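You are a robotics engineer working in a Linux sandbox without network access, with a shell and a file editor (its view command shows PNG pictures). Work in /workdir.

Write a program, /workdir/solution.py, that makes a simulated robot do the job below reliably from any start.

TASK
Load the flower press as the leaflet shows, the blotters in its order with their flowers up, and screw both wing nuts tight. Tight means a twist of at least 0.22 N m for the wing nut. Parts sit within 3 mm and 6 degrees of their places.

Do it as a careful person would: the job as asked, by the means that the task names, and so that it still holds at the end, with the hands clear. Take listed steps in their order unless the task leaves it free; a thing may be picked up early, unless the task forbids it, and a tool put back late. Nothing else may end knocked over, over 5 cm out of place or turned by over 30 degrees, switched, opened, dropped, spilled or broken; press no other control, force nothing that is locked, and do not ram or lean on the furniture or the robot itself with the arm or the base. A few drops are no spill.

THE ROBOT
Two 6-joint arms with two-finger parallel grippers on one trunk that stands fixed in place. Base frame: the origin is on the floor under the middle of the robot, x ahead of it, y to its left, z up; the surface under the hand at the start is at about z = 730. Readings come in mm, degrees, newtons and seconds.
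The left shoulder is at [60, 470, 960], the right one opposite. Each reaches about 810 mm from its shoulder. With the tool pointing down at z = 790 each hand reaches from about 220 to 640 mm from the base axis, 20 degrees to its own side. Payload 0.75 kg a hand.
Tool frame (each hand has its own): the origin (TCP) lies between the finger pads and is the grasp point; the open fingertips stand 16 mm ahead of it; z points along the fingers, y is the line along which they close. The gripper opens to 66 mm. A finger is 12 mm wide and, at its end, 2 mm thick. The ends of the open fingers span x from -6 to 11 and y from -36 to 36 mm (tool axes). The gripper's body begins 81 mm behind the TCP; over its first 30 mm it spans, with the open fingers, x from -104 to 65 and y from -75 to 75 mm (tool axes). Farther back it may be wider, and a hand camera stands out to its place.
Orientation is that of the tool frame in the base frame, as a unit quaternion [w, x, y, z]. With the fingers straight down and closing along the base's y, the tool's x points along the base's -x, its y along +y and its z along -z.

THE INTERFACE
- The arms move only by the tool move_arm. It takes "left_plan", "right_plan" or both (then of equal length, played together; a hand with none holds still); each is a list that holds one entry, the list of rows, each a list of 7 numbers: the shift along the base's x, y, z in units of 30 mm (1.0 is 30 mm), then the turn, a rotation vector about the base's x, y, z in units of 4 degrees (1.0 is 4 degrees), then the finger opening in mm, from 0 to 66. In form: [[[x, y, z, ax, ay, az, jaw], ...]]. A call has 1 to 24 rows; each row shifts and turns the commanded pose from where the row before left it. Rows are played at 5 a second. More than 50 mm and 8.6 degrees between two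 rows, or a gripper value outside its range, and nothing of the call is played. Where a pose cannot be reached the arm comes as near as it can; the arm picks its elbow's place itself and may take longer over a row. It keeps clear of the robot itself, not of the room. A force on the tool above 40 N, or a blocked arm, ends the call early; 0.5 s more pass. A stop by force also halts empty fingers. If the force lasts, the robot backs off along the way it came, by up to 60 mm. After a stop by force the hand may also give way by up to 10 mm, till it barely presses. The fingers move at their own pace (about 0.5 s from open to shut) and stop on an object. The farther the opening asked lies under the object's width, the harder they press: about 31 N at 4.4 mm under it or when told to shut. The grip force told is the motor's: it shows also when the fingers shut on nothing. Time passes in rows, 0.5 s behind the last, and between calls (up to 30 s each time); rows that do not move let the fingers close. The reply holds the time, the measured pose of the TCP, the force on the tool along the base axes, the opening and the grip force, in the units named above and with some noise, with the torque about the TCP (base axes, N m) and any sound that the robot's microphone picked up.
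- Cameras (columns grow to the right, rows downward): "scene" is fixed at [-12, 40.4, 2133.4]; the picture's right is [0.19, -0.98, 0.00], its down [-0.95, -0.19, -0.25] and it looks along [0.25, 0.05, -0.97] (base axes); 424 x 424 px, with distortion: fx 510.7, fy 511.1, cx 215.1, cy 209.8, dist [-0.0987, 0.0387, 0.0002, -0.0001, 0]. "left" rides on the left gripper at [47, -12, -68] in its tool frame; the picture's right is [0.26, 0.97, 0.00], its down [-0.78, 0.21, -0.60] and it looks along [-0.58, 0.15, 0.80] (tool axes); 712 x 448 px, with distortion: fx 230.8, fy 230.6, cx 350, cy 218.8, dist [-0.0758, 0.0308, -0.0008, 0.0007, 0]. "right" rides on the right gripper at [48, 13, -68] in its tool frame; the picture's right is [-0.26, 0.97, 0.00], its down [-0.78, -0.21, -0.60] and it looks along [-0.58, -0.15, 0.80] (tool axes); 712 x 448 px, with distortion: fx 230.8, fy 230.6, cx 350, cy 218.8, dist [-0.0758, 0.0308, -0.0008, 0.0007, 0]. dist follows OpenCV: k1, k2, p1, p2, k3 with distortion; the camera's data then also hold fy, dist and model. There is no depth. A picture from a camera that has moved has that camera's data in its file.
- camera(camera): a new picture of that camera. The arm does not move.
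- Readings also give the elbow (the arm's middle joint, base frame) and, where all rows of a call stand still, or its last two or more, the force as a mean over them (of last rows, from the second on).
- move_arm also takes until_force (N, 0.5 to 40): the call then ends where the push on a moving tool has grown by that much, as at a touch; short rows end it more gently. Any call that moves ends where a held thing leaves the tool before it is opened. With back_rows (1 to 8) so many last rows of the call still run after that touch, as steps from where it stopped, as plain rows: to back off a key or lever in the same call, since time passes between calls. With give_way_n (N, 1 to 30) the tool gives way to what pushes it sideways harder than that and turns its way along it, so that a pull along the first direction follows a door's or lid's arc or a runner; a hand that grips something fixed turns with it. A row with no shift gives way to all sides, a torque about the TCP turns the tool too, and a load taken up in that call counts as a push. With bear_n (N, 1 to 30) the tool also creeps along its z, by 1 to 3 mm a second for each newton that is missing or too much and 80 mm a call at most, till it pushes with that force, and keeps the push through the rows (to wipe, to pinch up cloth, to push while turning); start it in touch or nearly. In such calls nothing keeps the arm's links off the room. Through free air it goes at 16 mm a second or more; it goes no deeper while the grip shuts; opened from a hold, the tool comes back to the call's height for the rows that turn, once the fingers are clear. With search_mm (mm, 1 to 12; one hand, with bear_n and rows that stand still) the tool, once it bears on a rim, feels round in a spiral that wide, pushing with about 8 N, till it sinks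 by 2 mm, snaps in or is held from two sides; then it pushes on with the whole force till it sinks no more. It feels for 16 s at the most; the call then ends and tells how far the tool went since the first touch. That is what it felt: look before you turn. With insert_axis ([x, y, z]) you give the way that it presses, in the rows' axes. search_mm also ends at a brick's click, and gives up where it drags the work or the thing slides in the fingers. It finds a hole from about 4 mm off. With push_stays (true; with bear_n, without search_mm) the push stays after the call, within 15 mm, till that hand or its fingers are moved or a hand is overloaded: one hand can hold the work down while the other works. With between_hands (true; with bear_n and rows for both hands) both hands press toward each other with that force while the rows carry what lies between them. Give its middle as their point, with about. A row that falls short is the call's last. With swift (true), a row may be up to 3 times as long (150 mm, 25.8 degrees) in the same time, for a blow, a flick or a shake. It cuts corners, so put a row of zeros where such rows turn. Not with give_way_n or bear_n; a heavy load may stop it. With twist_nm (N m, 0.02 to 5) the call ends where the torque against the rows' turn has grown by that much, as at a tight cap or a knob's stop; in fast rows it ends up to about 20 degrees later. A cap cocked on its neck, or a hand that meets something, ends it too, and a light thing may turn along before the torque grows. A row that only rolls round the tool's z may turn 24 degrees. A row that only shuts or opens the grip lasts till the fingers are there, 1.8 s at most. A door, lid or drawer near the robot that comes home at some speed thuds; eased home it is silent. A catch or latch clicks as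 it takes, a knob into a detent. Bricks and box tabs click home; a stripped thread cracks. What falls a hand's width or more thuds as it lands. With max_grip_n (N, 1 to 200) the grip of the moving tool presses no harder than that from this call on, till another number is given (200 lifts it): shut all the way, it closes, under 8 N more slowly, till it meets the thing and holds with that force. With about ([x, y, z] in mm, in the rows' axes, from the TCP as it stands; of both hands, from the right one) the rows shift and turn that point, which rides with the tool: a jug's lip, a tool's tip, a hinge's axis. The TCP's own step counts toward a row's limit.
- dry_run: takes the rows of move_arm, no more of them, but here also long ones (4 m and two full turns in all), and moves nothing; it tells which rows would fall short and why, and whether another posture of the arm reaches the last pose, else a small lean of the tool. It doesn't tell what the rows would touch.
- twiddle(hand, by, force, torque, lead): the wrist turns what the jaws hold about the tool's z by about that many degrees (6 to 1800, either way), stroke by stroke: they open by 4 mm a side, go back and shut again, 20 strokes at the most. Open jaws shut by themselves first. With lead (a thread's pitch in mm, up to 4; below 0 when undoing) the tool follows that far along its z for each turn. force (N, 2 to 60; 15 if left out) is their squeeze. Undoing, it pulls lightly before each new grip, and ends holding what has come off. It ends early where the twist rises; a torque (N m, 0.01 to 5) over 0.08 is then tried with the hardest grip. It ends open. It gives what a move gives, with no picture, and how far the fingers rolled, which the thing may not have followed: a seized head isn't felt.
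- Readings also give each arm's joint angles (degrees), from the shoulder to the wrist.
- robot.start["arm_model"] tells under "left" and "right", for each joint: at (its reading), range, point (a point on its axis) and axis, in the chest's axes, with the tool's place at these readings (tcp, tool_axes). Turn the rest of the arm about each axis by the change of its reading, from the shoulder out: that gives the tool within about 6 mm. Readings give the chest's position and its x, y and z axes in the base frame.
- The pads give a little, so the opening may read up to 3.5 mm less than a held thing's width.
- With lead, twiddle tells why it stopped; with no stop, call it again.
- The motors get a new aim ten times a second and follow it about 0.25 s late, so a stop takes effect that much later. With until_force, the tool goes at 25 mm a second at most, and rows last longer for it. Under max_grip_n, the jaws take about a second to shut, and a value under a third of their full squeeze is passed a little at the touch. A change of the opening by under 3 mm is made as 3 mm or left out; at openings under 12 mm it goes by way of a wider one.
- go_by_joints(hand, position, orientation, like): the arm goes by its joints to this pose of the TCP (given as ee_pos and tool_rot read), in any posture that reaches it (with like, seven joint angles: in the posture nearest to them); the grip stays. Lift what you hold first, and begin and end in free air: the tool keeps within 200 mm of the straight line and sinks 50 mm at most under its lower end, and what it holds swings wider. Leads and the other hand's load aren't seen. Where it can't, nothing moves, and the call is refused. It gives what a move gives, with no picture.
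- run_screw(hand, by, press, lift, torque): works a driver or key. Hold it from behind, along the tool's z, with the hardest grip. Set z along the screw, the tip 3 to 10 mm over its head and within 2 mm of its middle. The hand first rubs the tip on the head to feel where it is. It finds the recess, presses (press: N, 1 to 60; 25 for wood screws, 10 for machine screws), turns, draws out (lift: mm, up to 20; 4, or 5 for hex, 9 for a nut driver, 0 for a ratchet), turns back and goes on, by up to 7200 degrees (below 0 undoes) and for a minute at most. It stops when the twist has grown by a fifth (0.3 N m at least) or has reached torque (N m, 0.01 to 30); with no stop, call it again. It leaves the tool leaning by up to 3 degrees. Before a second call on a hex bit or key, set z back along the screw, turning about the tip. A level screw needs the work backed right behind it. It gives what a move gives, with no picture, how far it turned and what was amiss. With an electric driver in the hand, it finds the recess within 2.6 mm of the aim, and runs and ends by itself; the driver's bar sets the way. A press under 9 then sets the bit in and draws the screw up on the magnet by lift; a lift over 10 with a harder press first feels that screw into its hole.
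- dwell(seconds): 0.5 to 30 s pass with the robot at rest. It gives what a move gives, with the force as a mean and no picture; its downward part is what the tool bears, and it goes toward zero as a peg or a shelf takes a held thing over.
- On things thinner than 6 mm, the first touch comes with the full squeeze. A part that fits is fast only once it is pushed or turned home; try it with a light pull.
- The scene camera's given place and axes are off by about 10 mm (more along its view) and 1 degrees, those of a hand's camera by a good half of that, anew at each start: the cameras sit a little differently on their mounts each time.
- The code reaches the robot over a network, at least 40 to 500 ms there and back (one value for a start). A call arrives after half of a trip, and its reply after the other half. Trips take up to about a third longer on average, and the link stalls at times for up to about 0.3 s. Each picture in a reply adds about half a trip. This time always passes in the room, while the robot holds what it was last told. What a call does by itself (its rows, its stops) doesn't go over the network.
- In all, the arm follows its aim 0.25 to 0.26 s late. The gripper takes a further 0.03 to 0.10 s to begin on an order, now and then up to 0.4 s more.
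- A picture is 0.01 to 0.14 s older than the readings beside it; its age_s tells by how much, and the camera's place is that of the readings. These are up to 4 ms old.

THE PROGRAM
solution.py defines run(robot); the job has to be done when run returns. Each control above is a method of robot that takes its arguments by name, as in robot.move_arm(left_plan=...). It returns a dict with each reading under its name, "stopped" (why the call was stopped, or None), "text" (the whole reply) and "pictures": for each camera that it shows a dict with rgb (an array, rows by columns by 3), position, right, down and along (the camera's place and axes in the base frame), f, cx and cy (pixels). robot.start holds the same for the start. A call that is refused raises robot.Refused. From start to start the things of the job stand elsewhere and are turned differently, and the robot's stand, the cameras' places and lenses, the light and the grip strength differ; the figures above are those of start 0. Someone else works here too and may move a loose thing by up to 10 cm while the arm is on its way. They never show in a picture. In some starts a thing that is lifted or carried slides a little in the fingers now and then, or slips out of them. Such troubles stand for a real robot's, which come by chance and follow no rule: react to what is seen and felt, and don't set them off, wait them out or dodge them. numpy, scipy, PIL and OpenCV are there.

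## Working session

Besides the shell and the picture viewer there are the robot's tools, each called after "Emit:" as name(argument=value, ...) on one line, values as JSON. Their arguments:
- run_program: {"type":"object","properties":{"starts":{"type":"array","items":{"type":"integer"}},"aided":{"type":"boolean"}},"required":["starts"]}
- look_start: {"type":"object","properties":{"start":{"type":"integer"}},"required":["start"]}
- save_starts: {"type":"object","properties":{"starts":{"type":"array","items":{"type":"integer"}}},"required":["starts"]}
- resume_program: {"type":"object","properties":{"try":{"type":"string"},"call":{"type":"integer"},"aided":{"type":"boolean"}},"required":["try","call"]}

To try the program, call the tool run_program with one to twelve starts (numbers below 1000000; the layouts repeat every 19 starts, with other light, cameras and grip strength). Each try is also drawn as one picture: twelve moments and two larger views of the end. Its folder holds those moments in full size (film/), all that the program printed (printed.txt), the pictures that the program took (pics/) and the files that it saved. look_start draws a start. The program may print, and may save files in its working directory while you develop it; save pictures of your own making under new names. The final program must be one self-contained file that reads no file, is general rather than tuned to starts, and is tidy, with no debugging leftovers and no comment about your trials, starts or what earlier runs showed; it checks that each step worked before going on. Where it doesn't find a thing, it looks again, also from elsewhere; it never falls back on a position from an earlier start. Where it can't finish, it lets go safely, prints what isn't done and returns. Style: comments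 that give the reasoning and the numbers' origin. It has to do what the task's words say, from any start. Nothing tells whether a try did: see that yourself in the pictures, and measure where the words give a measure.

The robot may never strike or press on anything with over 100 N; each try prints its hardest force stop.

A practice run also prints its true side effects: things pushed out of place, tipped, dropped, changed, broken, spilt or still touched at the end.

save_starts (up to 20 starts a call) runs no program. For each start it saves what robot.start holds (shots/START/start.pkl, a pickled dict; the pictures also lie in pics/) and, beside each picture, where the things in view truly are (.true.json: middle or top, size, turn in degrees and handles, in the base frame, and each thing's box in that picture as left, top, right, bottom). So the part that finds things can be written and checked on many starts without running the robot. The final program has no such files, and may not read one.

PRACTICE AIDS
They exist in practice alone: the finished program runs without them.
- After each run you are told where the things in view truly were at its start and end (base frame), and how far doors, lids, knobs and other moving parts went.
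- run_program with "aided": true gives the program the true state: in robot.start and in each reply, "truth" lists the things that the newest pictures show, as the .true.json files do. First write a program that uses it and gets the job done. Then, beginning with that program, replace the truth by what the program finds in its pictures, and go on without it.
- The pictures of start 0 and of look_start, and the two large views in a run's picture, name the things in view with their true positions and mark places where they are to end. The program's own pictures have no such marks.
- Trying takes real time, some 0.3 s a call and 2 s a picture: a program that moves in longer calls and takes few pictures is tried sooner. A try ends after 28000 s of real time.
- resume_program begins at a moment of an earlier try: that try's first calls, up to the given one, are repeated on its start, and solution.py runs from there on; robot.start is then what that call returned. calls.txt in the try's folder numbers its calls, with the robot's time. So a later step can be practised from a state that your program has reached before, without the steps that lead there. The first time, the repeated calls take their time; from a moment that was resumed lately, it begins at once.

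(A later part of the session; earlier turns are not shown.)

```bash
cd /workdir && cat src/10_geom.py src/20_vision.py
```

```text
import cv2
import numpy as np

HANDS = ("left", "right")
EX, EY, EZ = np.eye(3)
DOWN = np.diag([-1.0, 1.0, -1.0])  # fingers straight down, closing along the base's y


# ---------------------------------------------------------------- geometry (mm and degrees)

def rot(vec):
    """Rotation matrix of a rotation vector."""
    return cv2.Rodrigues(np.radians(np.asarray(vec, float)))[0]


def rotvec(R):
    """Rotation vector of a matrix; OpenCV rounds tiny turns to zero, so those go by the sine."""
    sine = np.array([R[2, 1] - R[1, 2], R[0, 2] - R[2, 0], R[1, 0] - R[0, 1]]) / 2
    if np.trace(R[:3, :3]) > 2.9999:
        return np.degrees(sine)
    return np.degrees(cv2.Rodrigues(np.ascontiguousarray(R[:3, :3]))[0].ravel())


def pose(R=np.eye(3), p=(0, 0, 0)):
    T = np.eye(4)
    T[:3, :3], T[:3, 3] = R, p
    return T


def inv(T):
    return pose(T[:3, :3].T, -T[:3, :3].T @ T[:3, 3])


def apply(T, points):
    return np.asarray(points, float) @ T[:3, :3].T + T[:3, 3]


def moved(T, step):
    """T shifted by step[:3] and turned about its own origin by step[3:], in the outer axes."""
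    return pose(rot(step[3:]) @ T[:3, :3], T[:3, 3] + step[:3])


def shifted(T, shift):
    return pose(T[:3, :3], T[:3, 3] + shift)


def gap(T, origin):
    """The step that takes origin to T: moved(origin, gap(T, origin)) is T."""
    return np.r_[T[:3, 3] - origin[:3, 3], rotvec(T[:3, :3] @ origin[:3, :3].T)]


def unit(v):
    return v / (np.linalg.norm(v, axis=-1, keepdims=True) + 1e-12)


def norm(v):
    return float(np.linalg.norm(v))


def wrap(angle, period=360.0):
    return (angle + period / 2) % period - period / 2


def heading(v):
    return float(np.degrees(np.arctan2(v[1], v[0])))


def angle_between(a, b):
    return float(np.degrees(np.arccos(np.clip(unit(a) @ unit(b), -1, 1))))


def nearest_rotation(M):
    u, _, vt = np.linalg.svd(np.asarray(M, float))
    return u @ vt


def from_quaternion(q):
    w, v = q[0], np.array(q[1:], float)
    return rot(unit(v) * 2 * np.degrees(np.arctan2(norm(v), w)))


def to_quaternion(R):
    half = np.radians(rotvec(R)) / 2
    return [float(np.cos(norm(half))), *map(float, unit(half) * np.sin(norm(half)))]


def spread(shift, turn):
    """Covariance of a pose from the deviations of its shift and its turn."""
    return np.diag(np.r_[np.broadcast_to(shift, 3), np.broadcast_to(turn, 3)].astype(float) ** 2)


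def lever(arm):
    """How a step of a pose shows as a step of a point that rides on it, arm away."""
    x, y, z = np.radians(arm)
    A = np.eye(6)
    A[:3, 3:] = [[0, z, -y], [-z, 0, x], [y, -x, 0]]
    return A


def both_axes(R):
    return np.kron(np.eye(2), R[:3, :3])


# ---------------------------------------------------------------- pictures and edge fitting

def balanced(rgb):
    """The picture without its colour cast: scaled so that the mat has red 0.65 and blue 0.73 of its green."""
    c = rgb[::4, ::4].reshape(-1, 3)
    mat = c[(c[:, 1] > 1.25 * c[:, 0] + 3) & (c[:, 1] > 1.1 * c[:, 2])]
    if len(mat) < 500:
        return rgb
    return rgb * np.float32([0.65, 1, 0.73] / np.median(mat / mat[:, 1:2], 0))


def greenness(c):
    """About 0.25 on the mat in any light, 0.05 or less on everything that lies on it."""
    return (c[..., 1] - np.maximum(c[..., 0], c[..., 2])) / (c[..., 1] + 10)


def is_green(c):
    return greenness(c) > 0.15


def is_solid(c):
    return (greenness(c) < 0.10) & (c.max(-1) > 60)


def is_dark(c):
    return (c.max(-1) < 105) & (np.ptp(c, axis=-1) < 0.3 * c.max(-1) + 4)


def blueness(c):
    """Blue over green: under 0.45 for brass, whatever it mirrors; 0.55 to 0.65 for wood, 0.73 for the mat."""
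    return c[..., 2] / (c[..., 1] + 1)


# For each kind of edge: whether the colours just inside and just outside of it fit.
EDGE_TESTS = {
    "solid": lambda a, b: is_solid(a) & is_green(b),
    "mat": lambda a, b: is_green(a) & is_solid(b),
    "finger": lambda a, b: is_dark(a) & (b.max(-1) > a.max(-1) + 25),
    "hole": lambda a, b: a.sum(-1) < 0.75 * b.sum(-1),
    "any": lambda a, b: is_solid(a),
    "metal": lambda a, b: ~is_green(a) & is_green(b),
    "brass": lambda a, b: (blueness(a) < 0.48) & (blueness(b) > blueness(a) + 0.15) & (b.max(-1) > 45),
}


class View:
    """A picture, with the pose T of its camera and that pose's covariance."""

    def __init__(self, picture):
        self.rgb = balanced(np.asarray(picture["rgb"], np.float32))
        self.smooth = cv2.GaussianBlur(self.rgb, (0, 0), 0.7)
        axes = np.c_[picture["right"], picture["down"], picture["along"]]
        self.T = pose(nearest_rotation(axes), picture["position"])
        self.cov = spread(10, 4)
        self.focal = np.array([picture["f"], picture.get("fy", picture["f"])])
        self.centre = np.array([picture["cx"], picture["cy"]])
        self.dist = np.array(picture.get("dist", np.zeros(5)), float)
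        self.size = np.array(self.rgb.shape[1::-1])
        self.screens = []  # what blocks the view: (its body or None, inward normals of its cone of sight, its top)

    @property
    def eye(self):
        return self.T[:3, 3]

    def add_screen(self, corners, owner=None):
        """Note a convex thing, given by its corners, as hiding what lies behind it."""
        rays = unit((corners - self.eye) @ self.T[:3, :3])
        normals = np.array([unit(np.cross(a, b)) for a in rays for b in rays if a @ b < 1 - 1e-9])
        self.screens.append((owner, normals[(normals @ rays.T).min(1) > -1e-9], corners[:, 2].max()))

    def shows(self, points, owner=None):
        """Which points lie in the picture and at least a degree clear of what blocks the view."""
        free = self.inside(self.project(points), 3)
        rays = unit((points - self.eye) @ self.T[:3, :3])
        for body, normals, top in self.screens:
            if body is None or body is not owner:
                free &= ((rays @ normals.T).min(-1) < -0.017) | (points[..., 2] > top - 1)
        return free

    def project(self, points, T=None):
        """Pixels of points; those behind the camera land far outside the picture."""
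        T = self.T if T is None else T
        local = (points - T[:3, 3]) @ T[:3, :3]
        xy = local[..., :2] / np.maximum(local[..., 2:], 1e-3)
        xy = np.where(local[..., 2:] > 1, np.clip(xy, -5, 5), 5)
        x, y = xy[..., 0], xy[..., 1]
        k1, k2, p1, p2, k3 = self.dist
        r2 = x * x + y * y
        radial = 1 + r2 * (k1 + r2 * (k2 + r2 * k3))
        u = x * radial + 2 * p1 * x * y + p2 * (r2 + 2 * x * x)
        v = y * radial + 2 * p2 * x * y + p1 * (r2 + 2 * y * y)
        return np.stack([u, v], -1) * self.focal + self.centre

    def rays(self, pixels):
        K = np.array([[self.focal[0], 0, self.centre[0]], [0, self.focal[1], self.centre[1]], [0, 0, 1]])
        xy = cv2.undistortPointsIter(np.array(pixels, float).reshape(-1, 1, 2), K, self.dist, None, None,
                                     (cv2.TERM_CRITERIA_COUNT, 30, 0))[:, 0]
        return unit(np.c_[xy, np.ones(len(xy))] @ self.T[:3, :3].T)

    def inside(self, pixels, margin=2):
        return ((pixels >= margin) & (pixels <= self.size - 1 - margin)).all(-1)

    def sample(self, pixels, image=None):
        """Interpolated values at an array of pixels of any shape."""
        image = self.smooth if image is None else image
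        flat = np.asarray(pixels, np.float32).reshape(-1, 2)
        rows = np.zeros((len(flat) // 1024 + 1, 1024, 2), np.float32)  # remap wants a map under 32k a side
        rows.reshape(-1, 2)[:len(flat)] = np.clip(flat, -10, 5000)
        values = cv2.remap(image, rows, None, cv2.INTER_LINEAR, borderMode=cv2.BORDER_REPLICATE)
        return values.reshape(-1, *image.shape[2:])[:len(flat)].reshape(pixels.shape[:-1] + image.shape[2:])

    def find_edges(self, kind, pixels, normals, reach):
        """Search along each normal for an edge of this kind: (offset in pixels, found)."""
        t = np.arange(-reach - 3, reach + 3.1, 0.5)
        line = pixels[:, None] + normals[:, None] * t[None, :, None]
        if kind == "line":
            # The grid is faint, so average along it; a line is a ridge in the red, on green.
            along = (normals[:, ::-1] * [1, -1])[:, None]
            colours = np.mean([self.sample(line + along * k) for k in (-3, -1.5, 0, 1.5, 3)], 0)
            level = colours[..., 0] + colours[..., 1] + colours[..., 2]
            sides = level[:, 1:-11], level[:, 11:-1]
            strength = level[:, 6:-6] - (sides[0] + sides[1]) / 2
            fits = is_green(colours[:, :-12]) & is_green(colours[:, 12:])
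            fits &= level[:, 6:-6] - np.maximum(*sides) > 0.012 * level[:, 6:-6] + 2
        else:
            colours = self.sample(line)
            strength = np.linalg.norm(colours[:, 7:-5] - colours[:, 5:-7], axis=2)
            fits = EDGE_TESTS[kind](colours[:, :-12], colours[:, 12:]) & (strength > 5)
        t = t[6:-6]
        peak = np.zeros_like(fits)
        peak[:, 1:-1] = (strength[:, 1:-1] >= strength[:, :-2]) & (strength[:, 1:-1] >= strength[:, 2:])
        score = np.where(fits & peak, strength, 0) * np.exp(-0.5 * (t / reach) ** 2)
        best, rows = np.clip(score.argmax(1), 1, len(t) - 2), np.arange(len(pixels))
        before, at, after = (strength[rows, best + k] for k in (-1, 0, 1))
        fraction = np.clip((before - after) / np.minimum(2 * (before - 2 * at + after), -1e-6), -1, 1)
        offset = t[best] + fraction / 2
        return offset, (score[rows, best] > 0) & self.inside(pixels + normals * offset[:, None], 3)


def segment(kind, start, end, outward, step):
    """Samples of a straight edge: (kind, points, tangents, outward directions)."""
    start, end = np.array(start, float), np.array(end, float)
    count = max(2, int(norm(end - start) / step))
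    points = start + (np.arange(count)[:, None] + 0.5) / count * (end - start)
    return kind, points, np.tile(unit(end - start), (count, 1)), np.tile(np.array(outward, float), (count, 1))


def box_corners(half, low, high):
    return np.array([[x, y, z] for x in (-half[0], half[0]) for y in (-half[1], half[1]) for z in (low, high)])


def ring(count):
    angles = (np.arange(count) + 0.5) * 2 * np.pi / count
    return np.c_[np.cos(angles), np.sin(angles), np.zeros(count)]


def circle(kind, centre, radius, count):
    radial = ring(count)
    return kind, np.array(centre, float) + radius * radial, np.cross(EZ, radial), radial


def box_outline(kind, half, low, high, eye, step):
    """Silhouette of an upright box seen from above: the lower edge of a side that shows, else the upper."""
    edges = []
    for axis in (0, 1):
        for side in (-1, 1):
            outward, along = side * np.eye(3)[axis], np.eye(3)[1 - axis] * (half[1 - axis] - 2)
            middle = outward * half[axis] + EZ * (low if eye[axis] * side > half[axis] else high)
            edges.append(segment(kind, middle - along, middle + along, outward, step))
    return edges


def silhouette(kind, solids, eye, step):
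    """The outline of convex solids, each given by its corners, without the parts that overlap."""
    sight = unit(np.vstack(solids).mean(0) - eye)
    across = unit(np.cross(sight, np.eye(3)[abs(sight).argmin()]))
    plane, distance = np.c_[across, np.cross(sight, across)], norm(solids[0][0] - eye)

    def flat(points):
        return (distance * (points - eye) @ plane / ((points - eye) @ sight)[:, None]).astype(np.float32)

    hulls = [solid[cv2.convexHull(flat(solid), returnPoints=False)[:, 0]] for solid in solids]
    outlines, edges = [flat(hull) for hull in hulls], []
    for k, hull in enumerate(hulls):
        sides = np.roll(hull, -1, 0) - hull
        lengths = np.linalg.norm(np.roll(outlines[k], -1, 0) - outlines[k], axis=1)
        run = np.arange(step / 2, lengths.sum(), step)
        index = np.searchsorted(np.cumsum(lengths), run)
        points = hull[index] + sides[index] * (1 - (np.cumsum(lengths)[index] - run) / lengths[index])[:, None]
        outward = unit(np.cross(sides[index], points - eye))
        outward *= np.sign(((points - solids[k].mean(0)) * outward).sum(1))[:, None]
        bare = [all(cv2.pointPolygonTest(outline, tuple(map(float, spot)), True) < -1
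                    for j, outline in enumerate(outlines) if j != k) for spot in flat(points)]
        edges.append((kind, points[bare], unit(sides[index])[bare], outward[bare]))
    return edges


def cylinder(radius, low, high, count=32):
    return np.vstack([radius * ring(count) + z * EZ for z in (low, high)])


class Body:
    """A rigid thing with a pose T, that pose's covariance, and edges(eye) in its own frame."""

    def __init__(self, T, cov):
        self.T, self.cov = T, cov
        self.seen = self.expected = 0  # edge samples that the last fit matched, and had in view

    @property
    def place(self):
        return self.T[:3, 3]

    @property
    def share(self):
        return self.seen / max(self.expected, 1)

    def edges(self, eye):
        raise NotImplementedError


def match_edges(view, body, reach):
    """Pair the body's edge samples with edges in the picture: (points, pixels, normals), samples in view."""
    edges = body.edges(apply(inv(body.T), view.eye))
    eye, matches, in_view = inv(body.T) @ view.T, [], 0
    for kind in sorted({edge[0] for edge in edges}):
        points, tangents, outward = (np.vstack([e[k] for e in edges if e[0] == kind]) for k in (1, 2, 3))
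        pixels = view.project(points, eye)
        normals = unit(view.project(points + 0.1 * tangents, eye) - pixels)[:, ::-1] * [1, -1]
        normals *= np.sign(((view.project(points + 0.1 * outward, eye) - pixels) * normals).sum(1))[:, None]
        keep = view.shows(apply(body.T, points), body)
        if keep.any():
            points, pixels, normals = points[keep], pixels[keep], normals[keep]
            offset, found = view.find_edges(kind, pixels, normals, reach)
            matches.append((points[found], (pixels + normals * offset[:, None])[found], normals[found]))
            in_view += keep.sum()
    if not matches:
        return (np.zeros((0, 3)), np.zeros((0, 2)), np.zeros((0, 2))), 0
    return tuple(np.vstack([m[k] for m in matches]) for k in range(3)), in_view


def fit(views, bodies, reaches):
    """Adjust the poses of views and bodies to the edges in the pictures, searching ever closer.

    The poses and covariances at the call are the priors. Covariances are left as they are;
    the information matrix of the result is returned, views first.
    """
    items = list(views) + list(bodies)
    priors = [item.T.copy() for item in items]
    prior_weight = np.zeros((6 * len(items),) * 2)
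    for k, item in enumerate(items):
        prior_weight[6 * k:6 * k + 6, 6 * k:6 * k + 6] = np.linalg.inv(item.cov)
    for reach in reaches:
        pairs = [(i, len(views) + j, *match_edges(view, body, reach))
                 for i, view in enumerate(views) for j, body in enumerate(bodies)]
        for _ in range(3):
            H = prior_weight.copy()
            slope = prior_weight @ np.concatenate([gap(item.T, prior) for item, prior in zip(items, priors)])
            for body in bodies:
                body.seen = body.expected = 0
            for i, j, (points, pixels, normals), in_view in pairs:
                view, body = items[i], items[j]
                body.expected += in_view
                if not len(points):
                    continue
                world = apply(body.T, points)
                probes = world + 0.01 * np.r_[np.zeros((1, 3)), np.eye(3)][:, None]
                errors = ((view.project(probes) - pixels) * normals).sum(-1)
                error, gradient = errors[0], (errors[1:] - errors[0]).T / 0.01
                jacobian = np.hstack([-gradient, -np.radians(np.cross(world - view.eye, gradient)),
                                      gradient, np.radians(np.cross(world - body.T[:3, 3], gradient))])
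                # Edges are found to 0.2 px, but neighbours err alike: count each as 0.6 px.
                weight = 1 / (1 + (error / max(0.7, reach / 4)) ** 2) ** 2 / max(0.6, reach / 6) ** 2
                index = np.r_[6 * i:6 * i + 6, 6 * j:6 * j + 6]
                H[np.ix_(index, index)] += jacobian.T @ (weight[:, None] * jacobian)
                slope[index] += jacobian.T @ (weight * error)
                body.seen += int((abs(error) < 1).sum())
            for item, step in zip(items, -np.linalg.solve(H, slope).reshape(-1, 6)):
                item.T = moved(item.T, step)
    return H
```

```bash
cd /workdir && cat src/25_mat.py src/30_chain.py src/35_calib.py
```

```text
# ---------------------------------------------------------------- the mat
# Everything from here on is reckoned in the mat's frame: origin in the middle of its top, x across
# it away from the robot, y along it. Its printed grid tells a hand camera's pose to about 0.3 mm,
# where the arm's own readings are off by several millimetres and degrees.

TABLE_Z = 730.0
MAT_HALF = np.array([170.0, 410.0])
MAT_THICK = 9.0
FIXED = spread(1e-3, 1e-3)


class MatRim(Body):
    def edges(self, eye):
        return box_outline("mat", MAT_HALF, -MAT_THICK, 0, eye, 10)


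class MatGrid(Body):
    """Lines every 50 mm; across the mat only every other one, and the last, prints clearly."""

    def edges(self, eye):
        return ([segment("line", [x, -400, 0], [x, 400, 0], EX, 8) for x in range(-150, 151, 50)]
                + [segment("line", [-150, y, 0], [150, y, 0], EY, 8) for y in (-400, *range(-350, 351, 100), 400)])


RIM, GRID = MatRim(np.eye(4), FIXED), MatGrid(np.eye(4), FIXED)


def level_grid(half, step, height):
    """Points of a level grid about the origin: rows along x, columns along y."""
    x, y = (np.arange(-h, h + step / 2, step) for h in half)
    return np.stack(np.broadcast_arrays(x[:, None], y[None, :], float(height)), -1)


def find_mat(view):
    """The mat's pose in the base frame from the fixed camera: the greenest rectangle of its size."""
    step, best = 5, (0.0, None)
    for yaw in range(-30, 31, 2):
        frame = pose(rot(EZ * yaw), [450, 0, TABLE_Z + MAT_THICK])
        points = apply(frame, level_grid((500, 800), step, 0))
        pixels = view.project(points)
        colours = view.sample(pixels)
        # The dark arms may hide a part of it, so they count neither way.
        votes = (is_green(colours) - 0.3 * (is_solid(colours) & ~is_dark(colours))) * view.inside(pixels)
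        score = cv2.blur(votes, tuple(int(2 * h / step) for h in MAT_HALF[::-1]), borderType=cv2.BORDER_CONSTANT)
        if score.max() > best[0]:
            best = score.max(), pose(frame[:3, :3], points[np.unravel_index(score.argmax(), score.shape)])
    return best[1]


def aim_at_rim(view, span):
    """Turn a view, by up to span degrees about each axis, to where green ends along the mat's rim."""
    edges = RIM.edges(view.eye)
    points, outward = (np.vstack([edge[k] for edge in edges])[::2] for k in (1, 3))
    probes = np.stack([points - 9 * outward, points + 12 * outward])
    votes = is_green(view.smooth).astype(np.float32) - (is_solid(view.smooth) & ~is_dark(view.smooth))
    votes = cv2.GaussianBlur(votes, (0, 0), 2.5)

    def score(T):
        pixels = view.project(probes, T)
        within, beyond = view.sample(pixels, votes) * view.inside(pixels)
        return (np.maximum(within, 0) * np.maximum(-beyond, 0)).sum()

    angles = np.arange(-span, span + 0.1, 1.5)
    view.T = max((moved(view.T, np.array([0, 0, 0, a, b, c])) for a in angles for b in angles for c in angles),
                 key=score)


def lock_on_mat(view):
    """Fit a view to the mat. Returns the information that the picture adds, or None if it doesn't fit."""
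    prior, prior_weight = view.T, np.linalg.inv(view.cov)
    variances = np.diag(view.cov)
    doubt = np.sqrt(variances[3:].max() + np.degrees(1 / view.eye[2]) ** 2 * variances[:2].max())  # degrees
    if doubt > 0.8:  # too unsure to tell one grid line from the next (they are 6 to 20 degrees apart)
        aim_at_rim(view, min(3 * doubt, 10.5))
        fit([view], [RIM], (14, 10, 6, 4))
    information = fit([view], [GRID, RIM], (7, 4, 2.5))[:6, :6]
    surprise = gap(view.T, prior)
    needed = 15
    if doubt > 0.8:  # a false lock finds only a fifth of the grid that lies bare
        samples = np.vstack([edge[1] for edge in GRID.edges(view.eye)])
        needed = max(needed, 0.4 * is_green(view.sample(view.project(samples[view.shows(samples)]))).sum())
    view.dbg=(GRID.seen,needed,round(surprise @ prior_weight @ surprise),surprise,'%.2f'%doubt) #DEV
    if GRID.seen < needed or surprise @ prior_weight @ surprise > 150:
        view.T = prior
        return None
    view.cov = np.linalg.inv(information)
    return information - prior_weight


# ---------------------------------------------------------------- one arm's geometry

def turn_between(axis, u, v):
    """The turn about axis that takes u towards v."""
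    return float(np.degrees(np.arctan2(axis @ np.cross(u, v), u @ v - (axis @ u) * (axis @ v))))


class Chain:
    """Kinematics from arm_model: base turn, shoulder, elbow and a wrist whose three axes meet."""

    def __init__(self, start, hand):
        model = start["arm_model"][hand]
        self.used = [k for k, axis in enumerate(model["axis"]) if norm(axis) > 0.5]
        chest = pose(nearest_rotation(np.transpose(start["chest axes"])), start["chest position"])
        self.home = np.array(model["at"], float)[self.used]
        self.limits = np.array(model["range"], float)[self.used]
        self.points = apply(chest, np.array(model["point"])[self.used])
        self.axes = unit(np.array(model["axis"])[self.used] @ chest[:3, :3].T)
        self.tool = chest @ pose(nearest_rotation(np.transpose(model["tool_axes"])), model["tcp"])
        self.shoulder, elbow, wrist = self.points[[1, 2, 4]]
        self.upper, self.fore = elbow - self.shoulder, wrist - elbow
        self.wrist_in_tool = apply(inv(self.tool), wrist)

    def forward(self, q):
        """The tool's pose, and its step for a degree of each joint."""
        T, axes, points = np.eye(4), [], []
        for axis, point, angle in zip(self.axes, self.points, q - self.home):
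            axes.append(T[:3, :3] @ axis)
            points.append(apply(T, point))
            R = rot(axis * angle)
            T = T @ pose(R, point - R @ point)
        T = T @ self.tool
        return T, np.vstack([np.radians(np.cross(axes, T[:3, 3] - np.array(points))).T, np.transpose(axes)])

    def stretch(self, T):
        """How far the wrist is from the shoulder."""
        return norm(apply(T, self.wrist_in_tool) - self.shoulder)

    def inverse(self, T):
        """Joint angles for a pose, elbow up and wrist bent down; beyond reach the arm is straight."""
        a, wrist = self.axes, apply(T, self.wrist_in_tool) - self.shoulder
        upper, fore = norm(self.upper), norm(self.fore)
        bend = np.degrees(np.arccos(np.clip((wrist @ wrist - upper ** 2 - fore ** 2) / (2 * upper * fore), -1, 1)))
        bend_now = turn_between(a[2], self.upper, self.fore)
        d2 = np.sign(bend_now) * bend - bend_now
        d0 = turn_between(a[0], self.upper + self.fore, wrist)
        d1 = turn_between(a[1], self.upper + rot(a[2] * d2) @ self.fore, rot(-a[0] * d0) @ wrist)
        rest = (rot(a[0] * d0) @ rot(a[1] * d1) @ rot(a[2] * d2)).T @ T[:3, :3] @ self.tool[:3, :3].T
        pitch_now = turn_between(a[4], a[3], a[5])
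        d4 = np.sign(pitch_now) * angle_between(a[3], rest @ a[5]) - pitch_now
        d3 = turn_between(a[3], rot(a[4] * d4) @ a[5], rest @ a[5])
        d5 = turn_between(a[5], a[4], (rot(a[3] * d3) @ rot(a[4] * d4)).T @ rest @ a[4])
        q = wrap(self.home + [d0, d1, d2, d3, d4, d5])
        if bend > 5:  # the model's figures are rounded, so its axes meet only to 0.1 mm
            reached, jacobian = self.forward(q)
            q = q + np.linalg.solve(jacobian.T @ jacobian + 1e-3 * np.eye(6), jacobian.T @ gap(T, reached))
        return q


# ---------------------------------------------------------------- where a hand truly is

# The fingers as their camera sees them, in the tool's frame (measured in its pictures): the end is
# a 9.7 mm edge, and from there the finger widens and thickens towards the gripper's body.
TIP_Z = 15.0
TIP_X = (-1.7, 7.9)
TIP_THICK = 1.95


def finger_outline(side, opening, length):
    """A finger's silhouette as four corners: back along the inner face, the end's two, back along the outside."""
    inner = np.array([TIP_X[0], side * opening / 2, TIP_Z])
    outer = np.array([TIP_X[1], side * (opening / 2 + TIP_THICK), TIP_Z])
    return np.array([inner + length * np.array([-0.352, side * 0.099, -1]), inner, outer,
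                     outer + length * np.array([0.205, side * 0.446, -1])])


class Fingers(Body):
    """The two fingers; their frame is the tool's."""

    def __init__(self, opening, cov):
        super().__init__(np.eye(4), cov)
        self.opening = opening

    def edges(self, eye):
        edges = []
        for side in (-1, 1):
            near, far = finger_outline(side, self.opening, 3), finger_outline(side, self.opening, 32)
            end = far[1] + np.outer([0.25, 0.75], EX) * (TIP_X[1] - TIP_X[0])
            edges += [segment("finger", near[0], far[0], -side * EY, 1.5),
                      segment("finger", near[3], far[3], [0.5, side * 0.5, 0.3], 1.5),
                      segment("finger", end[0], end[1], -side * EY, 0.8)]
        return edges


MOUNT_DOUBT = spread(6, 0.6)  # how differently a hand camera sits on its mount
UNMODELLED = spread(0.35, 0.1)  # what a calibration leaves over: bending, and the readings' rounding


def measure_mount(pictures, opening, nominal):
    """The camera's pose in the tool's frame, and its covariance, from where the fingers show."""
    views = [View(picture) for picture in pictures]
    for view in views:
        view.T, view.cov = nominal, FIXED
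    to_tool, to_camera = lever(-nominal[:3, 3]), lever(nominal[:3, 3])
    fingers = Fingers(opening, to_tool @ MOUNT_DOUBT @ to_tool.T)
    cov = len(views) * np.linalg.inv(fit(views, [fingers], (30, 20, 14, 10, 6, 4, 3))[-6:, -6:])
    cov = cov + spread(0.3, 0.3)  # the outline above is no more exact than that
    return inv(fingers.T) @ nominal, to_camera @ cov @ to_camera.T


class Calibration:
    """The true pose of a hand as  base @ forward(readings + offsets),  and of its camera as  tool @ mount.

    The 18 unknowns are fitted to all pictures that locked on the mat; the mount also to the fingers.
    """

    def __init__(self, chain, base, mount, mount_cov):
        self.chain = chain
        self.offsets, self.base, self.mount = np.zeros(6), base, mount
        self.first = base, mount
        self.prior_weight = np.zeros((18, 18))
        self.prior_weight[:6, :6] = np.diag(1 / np.array([2, 2, 2, 4, 3, 3]) ** 2)  # "2 to 6 degrees" in all
        # The fixed camera is off by 10 mm and a degree, which makes some 25 mm on the table.
        self.prior_weight[6:12, 6:12] = np.linalg.inv(spread([30, 30, 6], [0.5, 0.5, 2]))
        self.prior_weight[12:, 12:] = np.linalg.inv(mount_cov)
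        self.cov = np.linalg.inv(self.prior_weight)
        self.sightings = []

    def camera(self, q):
        """The camera's pose at these readings, and its step for a step of each unknown."""
        tool, jacobian = self.chain.forward(q + self.offsets)
        tool = self.base @ tool
        T = tool @ self.mount
        return T, np.hstack([lever(T[:3, 3] - tool[:3, 3]) @ both_axes(self.base) @ jacobian,
                             lever(T[:3, 3] - self.base[:3, 3]), both_axes(tool)])

    def add(self, q, T, information):
        """Take in a camera pose that a picture gave, and fit again."""
        weight = information @ np.linalg.inv(np.eye(6) + UNMODELLED @ information)
        self.sightings.append((q, T, weight))
        for _ in range(4 if len(self.sightings) < 6 else 1):
            H = self.prior_weight.copy()
            slope = H @ np.r_[self.offsets, gap(self.base, self.first[0]), gap(self.mount, self.first[1])]
            for readings, seen, weight in self.sightings[:10] + self.sightings[10:][-70:]:
                predicted, jacobian = self.camera(readings)
                error = gap(predicted, seen)
                if len(self.sightings) >= 6:  # enough of them to outvote a bad one
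                    weight = weight / (1 + error @ weight @ error / 20)
                H += jacobian.T @ weight @ jacobian
                slope += jacobian.T @ weight @ error
            step = -np.linalg.solve(H, slope)
            self.offsets = self.offsets + step[:6]
            self.base, self.mount = moved(self.base, step[6:12]), moved(self.mount, step[12:])
        self.cov = np.linalg.inv(H)
```

```bash
cd /workdir && cat src/40_arm.py src/45_room.py
```

```text
# ---------------------------------------------------------------- moving an arm

OPEN = 66.0
MAX_STRETCH = 588.0  # of 606 mm from shoulder to wrist; a straighter elbow is too soft and too jumpy
GIVE = 0.25  # degrees by which the shoulder and the elbow yield to a newton metre
SCATTER = np.array([0.07, 0.13, 0.2, 0.12, 0.16, 0.12])  # degrees by which each joint's landing varies


class Trouble(Exception):
    """A step didn't go as planned."""


class Friction:
    """How far each joint trails its aim: by its sag, and by its play in the direction it last moved.

    Both differ from arm to arm, so a small Kalman filter for each joint learns them on the way.
    """

    def __init__(self, chain):
        self.chain = chain
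        self.state = np.tile([0.0, 1.0], (6, 1))  # sag in degrees, play as a multiple of the usual
        self.cov = np.tile(np.diag([0.6, 0.3]) ** 2, (6, 1, 1))

    def usual_play(self, q):
        """Degrees; the shoulder's friction grows with its load."""
        wrist = apply(self.chain.forward(q)[0], self.chain.wrist_in_tool) - self.chain.shoulder
        return np.array([0.15, 0.0019 * norm(wrist[:2]), 0.3, 0.17, 0.22, 0.22])

    def lag(self, q, travel):
        """The lag after this much travel one way. An idle joint's aim stays amid its play, where it sticks."""
        return self.state[:, 0] + self.state[:, 1] * self.usual_play(q) * np.clip(travel / (0.5 * SCATTER), -1, 1)

    def learn(self, before, q, aim, travel):
        """Take in where a move ended; travel is how far each joint was to go since it last reversed."""
        play, distance = self.usual_play(q), norm((q - before)[:5])
        for j in range(6):
            self.cov[j, 0, 0] += 0.06 ** 2 + min(0.03 * distance, 0.4) ** 2  # sag changes with the posture
            slack = aim[j] - q[j] - self.state[j, 0]
            way = travel[j] if abs(travel[j]) > 0.5 else q[j] - before[j]
            if abs(way) < 0.06:  # it stuck, which is news only if it was pulled beyond its play
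                if abs(slack) < self.state[j, 1] * play[j]:
                    continue
                way = slack
            row = np.array([1, np.sign(way) * play[j]])
            surprise = aim[j] - q[j] - row @ self.state[j]
            self.cov[j, 0, 0] += max(0, abs(surprise) - 2.5 * SCATTER[j]) ** 2
            gain = self.cov[j] @ row / (row @ self.cov[j] @ row + SCATTER[j] ** 2)
            self.state[j] += gain * surprise
            self.state[j, 1] = np.clip(self.state[j, 1], 0.4, 1.8)
            self.cov[j] -= np.outer(gain, row @ self.cov[j])


class Arm:
    """One arm, moved in the mat's frame; its aim leads each joint by what friction will hold back."""

    def __init__(self, robot, hand, base):
        start = robot.start
        self.robot, self.hand = robot, hand
        self.side = 1 if hand == "left" else -1
        self.chain = Chain(start, hand)
        self.nominal_mount = inv(self.chain.tool) @ View(start["pictures"][hand]).T
        self.mount_samples = []
        self.calibration = Calibration(self.chain, base, self.nominal_mount, MOUNT_DOUBT)
        self.base = base  # the calibration's, corrected to agree with the newest picture
        self.command = pose(DOWN, start[f"{hand}_ee_pos"])
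        self.friction = Friction(self.chain)
        self.jaw, self.squeeze = OPEN, None
        self.held = None
        self.read(start)

    # ---- where it is

    def read(self, reply):
        """Joint angles come in tenths of a degree; the tool's position tells them more finely."""
        q = np.array(reply[f"{self.hand}_joint angles"], float)[self.chain.used]
        T, jacobian = self.chain.forward(q)
        J = jacobian[:3]
        self.q = q + J.T @ np.linalg.solve(J @ J.T + 4 * np.eye(3), reply[f"{self.hand}_ee_pos"] - T[:3, 3])
        self.opening = float(reply[f"{self.hand}_opening"])
        self.reply = reply

    def tool_at(self, q):
        return self.base @ self.chain.forward(q + self.calibration.offsets)[0]

    @property
    def tool(self):
        return self.tool_at(self.q)

    @property
    def jacobian(self):
        return both_axes(self.base) @ self.chain.forward(self.q + self.calibration.offsets)[1]

    @property
    def shoulder(self):
        return apply(self.base, self.chain.shoulder)

    def joints_for(self, T):
        return self.chain.inverse(inv(self.base) @ T) - self.calibration.offsets

    def reaches(self, T, stretch=MAX_STRETCH):
        """Whether a pose lies well within the arm's range, with the wrist bent clear of its singularity."""
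        q = self.joints_for(T)
        low, high = self.chain.limits.T
        return bool(self.chain.stretch(inv(self.base) @ T) < stretch and q[4] > 15
                    and (q > low + 6).all() and (q < high - 6).all())

    def clears(self, *poses):
        """Whether the robot would let the tool go through these poses, as it keeps clear of its own body."""
        rows, last = [], self.command
        for T in poses:
            target = self.chain.forward(self.joints_for(T))[0]
            step, last = gap(target, last), target
            rows.append([*map(float, step[:3] / 30), *map(float, step[3:] / 4), self.jaw])
        self.dry = self.robot.dry_run(**{f"{self.hand}_plan": [rows]}) #DEV
        return "short" not in self.dry["text"]

    # ---- moving

    def send(self, rows, **options):
        """Play rows. Returns why they ended early, or None."""
        for k in range(0, len(rows), 24):
            plan = [[float(value) for value in row] for row in rows[k:k + 24]]
            reply = self.robot.move_arm(**{f"{self.hand}_plan": [plan]}, **options)
            self.read(reply)
            self.jaw = plan[-1][6]
            why = reply["stopped"] or ("out of reach" if "out of reach" in reply["text"] else None)
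            if why:  # the robot then starts afresh from where the arm is
                self.command = self.chain.forward(self.q)[0]
                return why
        return None

    def restate(self):
        """Tell the robot the commanded pose outright: rows are relative, and a stop shifts their origin."""
        like = np.zeros(7)
        like[self.chain.used] = self.q
        self.read(self.robot.go_by_joints(hand=self.hand, position=self.command[:3, 3].tolist(),
                                          orientation=to_quaternion(self.command[:3, :3]), like=like.tolist()))

    def rows_to(self, aim, jaw):
        """Rows that take the command to these joint angles; one may go 50 mm and 8.6 degrees."""
        target = self.chain.forward(aim)[0]
        step, self.command = gap(target, self.command), target
        pieces = int(max(norm(step[:3]) / 48, norm(step[3:]) / 8.4)) + 1
        return [[*(step[:3] / 30 / pieces), *(step[3:] / 4 / pieces), self.jaw if jaw is None else jaw]] * pieces

    def follow(self, path, jaw=None, free=True):
        """Take the joints along a path, a row for each point; free tells that nothing will hold them up."""
        before = last = self.q
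        rows, travel = [], np.zeros(6)
        for q in path:
            travel = np.where(travel * (q - last) >= 0, travel, 0) + q - last
            aim, last = q + self.friction.lag(q, travel), q
            rows += self.rows_to(aim, jaw)
        why = self.send(rows)
        if why:
            raise Trouble(f"the {self.hand} arm was stopped: {why}")
        if free:
            self.friction.learn(before, self.q, aim, travel)

    def move(self, *goals, speed=40, jaw=None, free=True):
        """Move straight to each pose in turn, easing in and out, at up to speed mm a row."""
        path = [self.q]
        for goal in goals:
            q, here = path[-1], self.tool_at(path[-1])
            shift, turn = goal[:3, 3] - here[:3, 3], self.joints_for(goal) - q
            stages = [self.tool_at(q + s * turn) for s in np.linspace(0, 1, 5)]
            angle = sum(norm(gap(a, b)[3:]) for a, b in zip(stages, stages[1:]))
            count = int(1.5 * max(norm(shift) / speed, angle / 8)) + 2
            s = np.arange(1, count + 1) / count
            # Turning as the joints would keeps the wrist's roll within its range.
            path += [self.joints_for(pose(self.tool_at(q + k * turn)[:3, :3], here[:3, 3] + k * shift))
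                     for k in s * s * (3 - 2 * s)]
        self.follow(path[1:], jaw, free)

    def settle(self, goal, tolerance, at=None, tries=8, free=True, dipping=False):
        """Correct from the readings till the tool is within a tolerance (mm and degrees, six values).

        The tolerance holds at the point at, which rides with the tool. Every move lands about
        0.5 mm off at random, so a fine tolerance takes a few tries. With dipping, an error
        along the arc of dip() counts as one of height alone. Returns the miss in tolerances.
        """
        scale = lever(np.zeros(3) if at is None else at - goal[:3, 3])
        if dipping:
            arc = scale @ self.jacobian[:, 1]
            scale = scale - np.outer(arc * [1, 1, 0, 1, 1, 1] / arc[2], scale[2])
        scale = scale / np.array(tolerance)[:, None]
        for attempt in range(tries + 1):
            error = scale @ gap(goal, self.tool)
            if norm(error) < 1 or attempt == tries:
                return norm(error)
            jacobian = scale @ self.jacobian
            turn = np.linalg.solve(jacobian.T @ jacobian + np.eye(6), jacobian.T @ error)
            self.follow([self.q + k * turn for k in ((0.5, 0.85, 1) if norm(turn) > 0.8 else (1,))], free=free)

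    def lowered(self, q, depth):
        """These joint angles with the shoulder turned so that the tool is so much lower."""
        return q - np.eye(6)[1] * depth / self.chain.forward(q + self.calibration.offsets)[1][2, 1]

    def above(self, T, height):
        """The pose from which dip(height) leads to T."""
        return self.tool_at(self.lowered(self.joints_for(T), -height))

    def dip(self, depth):
        """Lower the tool by the shoulder alone: friction holds the other joints, so the aim stays true."""
        count = int(abs(depth) / 2) + 2
        self.follow([self.lowered(self.q, depth * (k + 1) / count) for k in range(count)], free=False)

    def bear(self, push):
        """Press straight down with about so many newtons. With none, each joint's aim lies amid its play."""
        down = -self.jacobian[2] * [0, 1, 1, 0, 0, 0]
        aim = self.q + self.friction.lag(self.q, down * (push > 0)) + GIVE * push * np.degrees(down) / 1000
        self.send(self.rows_to((aim + self.chain.inverse(self.command)) / 2, None) + self.rows_to(aim, None))

    def roll(self, angle, pace, **options):
        """Turn about the tool's own axis, at up to pace degrees a row. Returns why it ended early, or None."""
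        count = int(abs(angle) / pace) + 1
        axis, self.command = self.command[:3, 2], self.command @ pose(rot(EZ * angle))
        return self.send([[0, 0, 0, *(axis * angle / count / 4), self.jaw]] * count, **options)

    def grip(self, jaw, squeeze=None):
        """Open or shut the fingers, pressing with no more than squeeze newtons."""
        options = {} if squeeze in (None, self.squeeze) else {"max_grip_n": squeeze}
        self.squeeze = squeeze or self.squeeze
        self.send([[0, 0, 0, 0, 0, 0, jaw]], **options)

    # ---- looking

    def snapshot(self):
        return self.robot.camera(camera=self.hand)["pictures"][self.hand]

    def still_snapshot(self):
        """A picture at rest. It also tells the mount that the robot reckons with: that links a
        picture's pose to joint angles, which the camera's reply doesn't give."""
        self.send([[0, 0, 0, 0, 0, 0, self.jaw]] * 3)
        picture = self.snapshot()
        self.mount_samples.append(inv(self.chain.forward(self.q)[0]) @ View(picture).T)
        mean = np.mean(self.mount_samples, 0)
        self.nominal_mount = pose(nearest_rotation(mean[:3, :3]), mean[:3, 3])
        return picture

    def look(self, picture=None):
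        """A picture, located on the mat if its grid shows; that also corrects the arm's idea of itself."""
        view, calibration = View(picture or self.snapshot()), self.calibration
        q = self.chain.inverse(view.T @ inv(self.nominal_mount))
        view.T, jacobian = calibration.camera(q)
        view.cov = jacobian @ calibration.cov @ jacobian.T + UNMODELLED
        tool = view.T @ inv(calibration.mount)
        for side in (-1, 1):
            view.add_screen(apply(tool, finger_outline(side, self.opening, 80)))
        if self.held:
            self.held.T = tool @ self.held.in_hand
            view.add_screen(self.held.corners(), self.held)
        information = lock_on_mat(view)
        view.locked = information is not None
        if view.locked:
            calibration.add(q, view.T, information)
        self.base = view.T @ inv(self.chain.forward(q + calibration.offsets)[0] @ calibration.mount)
        if picture is None:
            self.q = q
        if self.held:
            self.held.T = self.tool @ self.held.in_hand
        return view

    def calibrate(self, pictures):
        """Start the calibration from pictures of the mat taken with open, empty fingers."""
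        mount = measure_mount(pictures, self.opening, self.nominal_mount)
        self.calibration = Calibration(self.chain, self.calibration.base, *mount)
        views = [self.look(picture) for picture in pictures]
        views = [view if view.locked else self.look(picture) for view, picture in zip(views, pictures)]
        self.base = self.calibration.base
        return [view for view in views if view.locked]

    def viewpoint(self, target, distance, yaw=0.0):
        """A pose with the target in the clear upper part of the picture, as upright as the reach allows."""
        away = unit((target - self.shoulder) * [1, 1, 0])
        sight = rot(EY * -12) @ EZ  # in the tool's frame; the fingertips hide what lies beyond 30 degrees
        for lean in range(0, 61, 3):
            R = rot(np.cross(away, EZ) * lean) @ rot(EZ * yaw) @ DOWN
            T = pose(R, target - R @ (self.calibration.mount[:3, 3] + distance * sight))
            if self.reaches(T, MAX_STRETCH - 15):
                return T
        return None


# ---------------------------------------------------------------- room for the hand

def box(x, y, z):
    return np.array([[a, b, c] for a in x for b in y for c in z], float)


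# The gripper behind its fingers, in the tool's frame, as the other hand's camera shows it.
HAND_BODY = [box((-24, 24), (-77, 77), (-102, -75)),  # the fingers' rail
             box((20, 66), (-28, 28), (-97, -70)),  # the camera
             box((-118, -20), (-25, 25), (-142, -95)),  # the block opposite it
             box((-42, 42), (-42, 42), (-225, -100))]  # the wrist
HAND_FACES = unit(np.array([EX, EY, EZ, [-1, 0, 0.37], [1, 0, 0.28], [0, 1, 0.45], [0, -1, 0.45]]))
PLATFORM = box((-300, 178), (-700, 700), (600, 835))  # what dry_run keeps the hand out of, in the base frame


def hand_solids(opening):
    """Two fingers, then the rest of the gripper, as corners of convex solids."""
    sections = (((-2, 8), 2, 16), ((-21, 22), 25, -35), ((-31, 29), 31, -56), ((-24, 24), 31, -78))
    return [np.vstack([box(x, side * (opening / 2 + np.array([0, thick])), [z]) for x, thick, z in sections])
            for side in (-1, 1)] + HAND_BODY


def clearance(T, opening, obstacles):
    """A lower bound for the gap between the gripper and some boxes, or the low things all over the mat."""
    solids = [apply(T, solid) for solid in hand_solids(opening)]
    faces = HAND_FACES @ T[:3, :3].T
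    axes = unit(np.vstack([faces, np.eye(3), np.cross(faces[:, None], np.eye(3)).reshape(-1, 3)]))
    others = np.array(obstacles) @ axes.T
    gaps = [np.maximum(own.min(0) - others.max(1), others.min(1) - own.max(0)).max(1).min()
            for own in (solid @ axes.T for solid in solids)]
    return min(*gaps, *(solid[:, 2].min() - SHEET_RISER for solid in solids[2:]))
```

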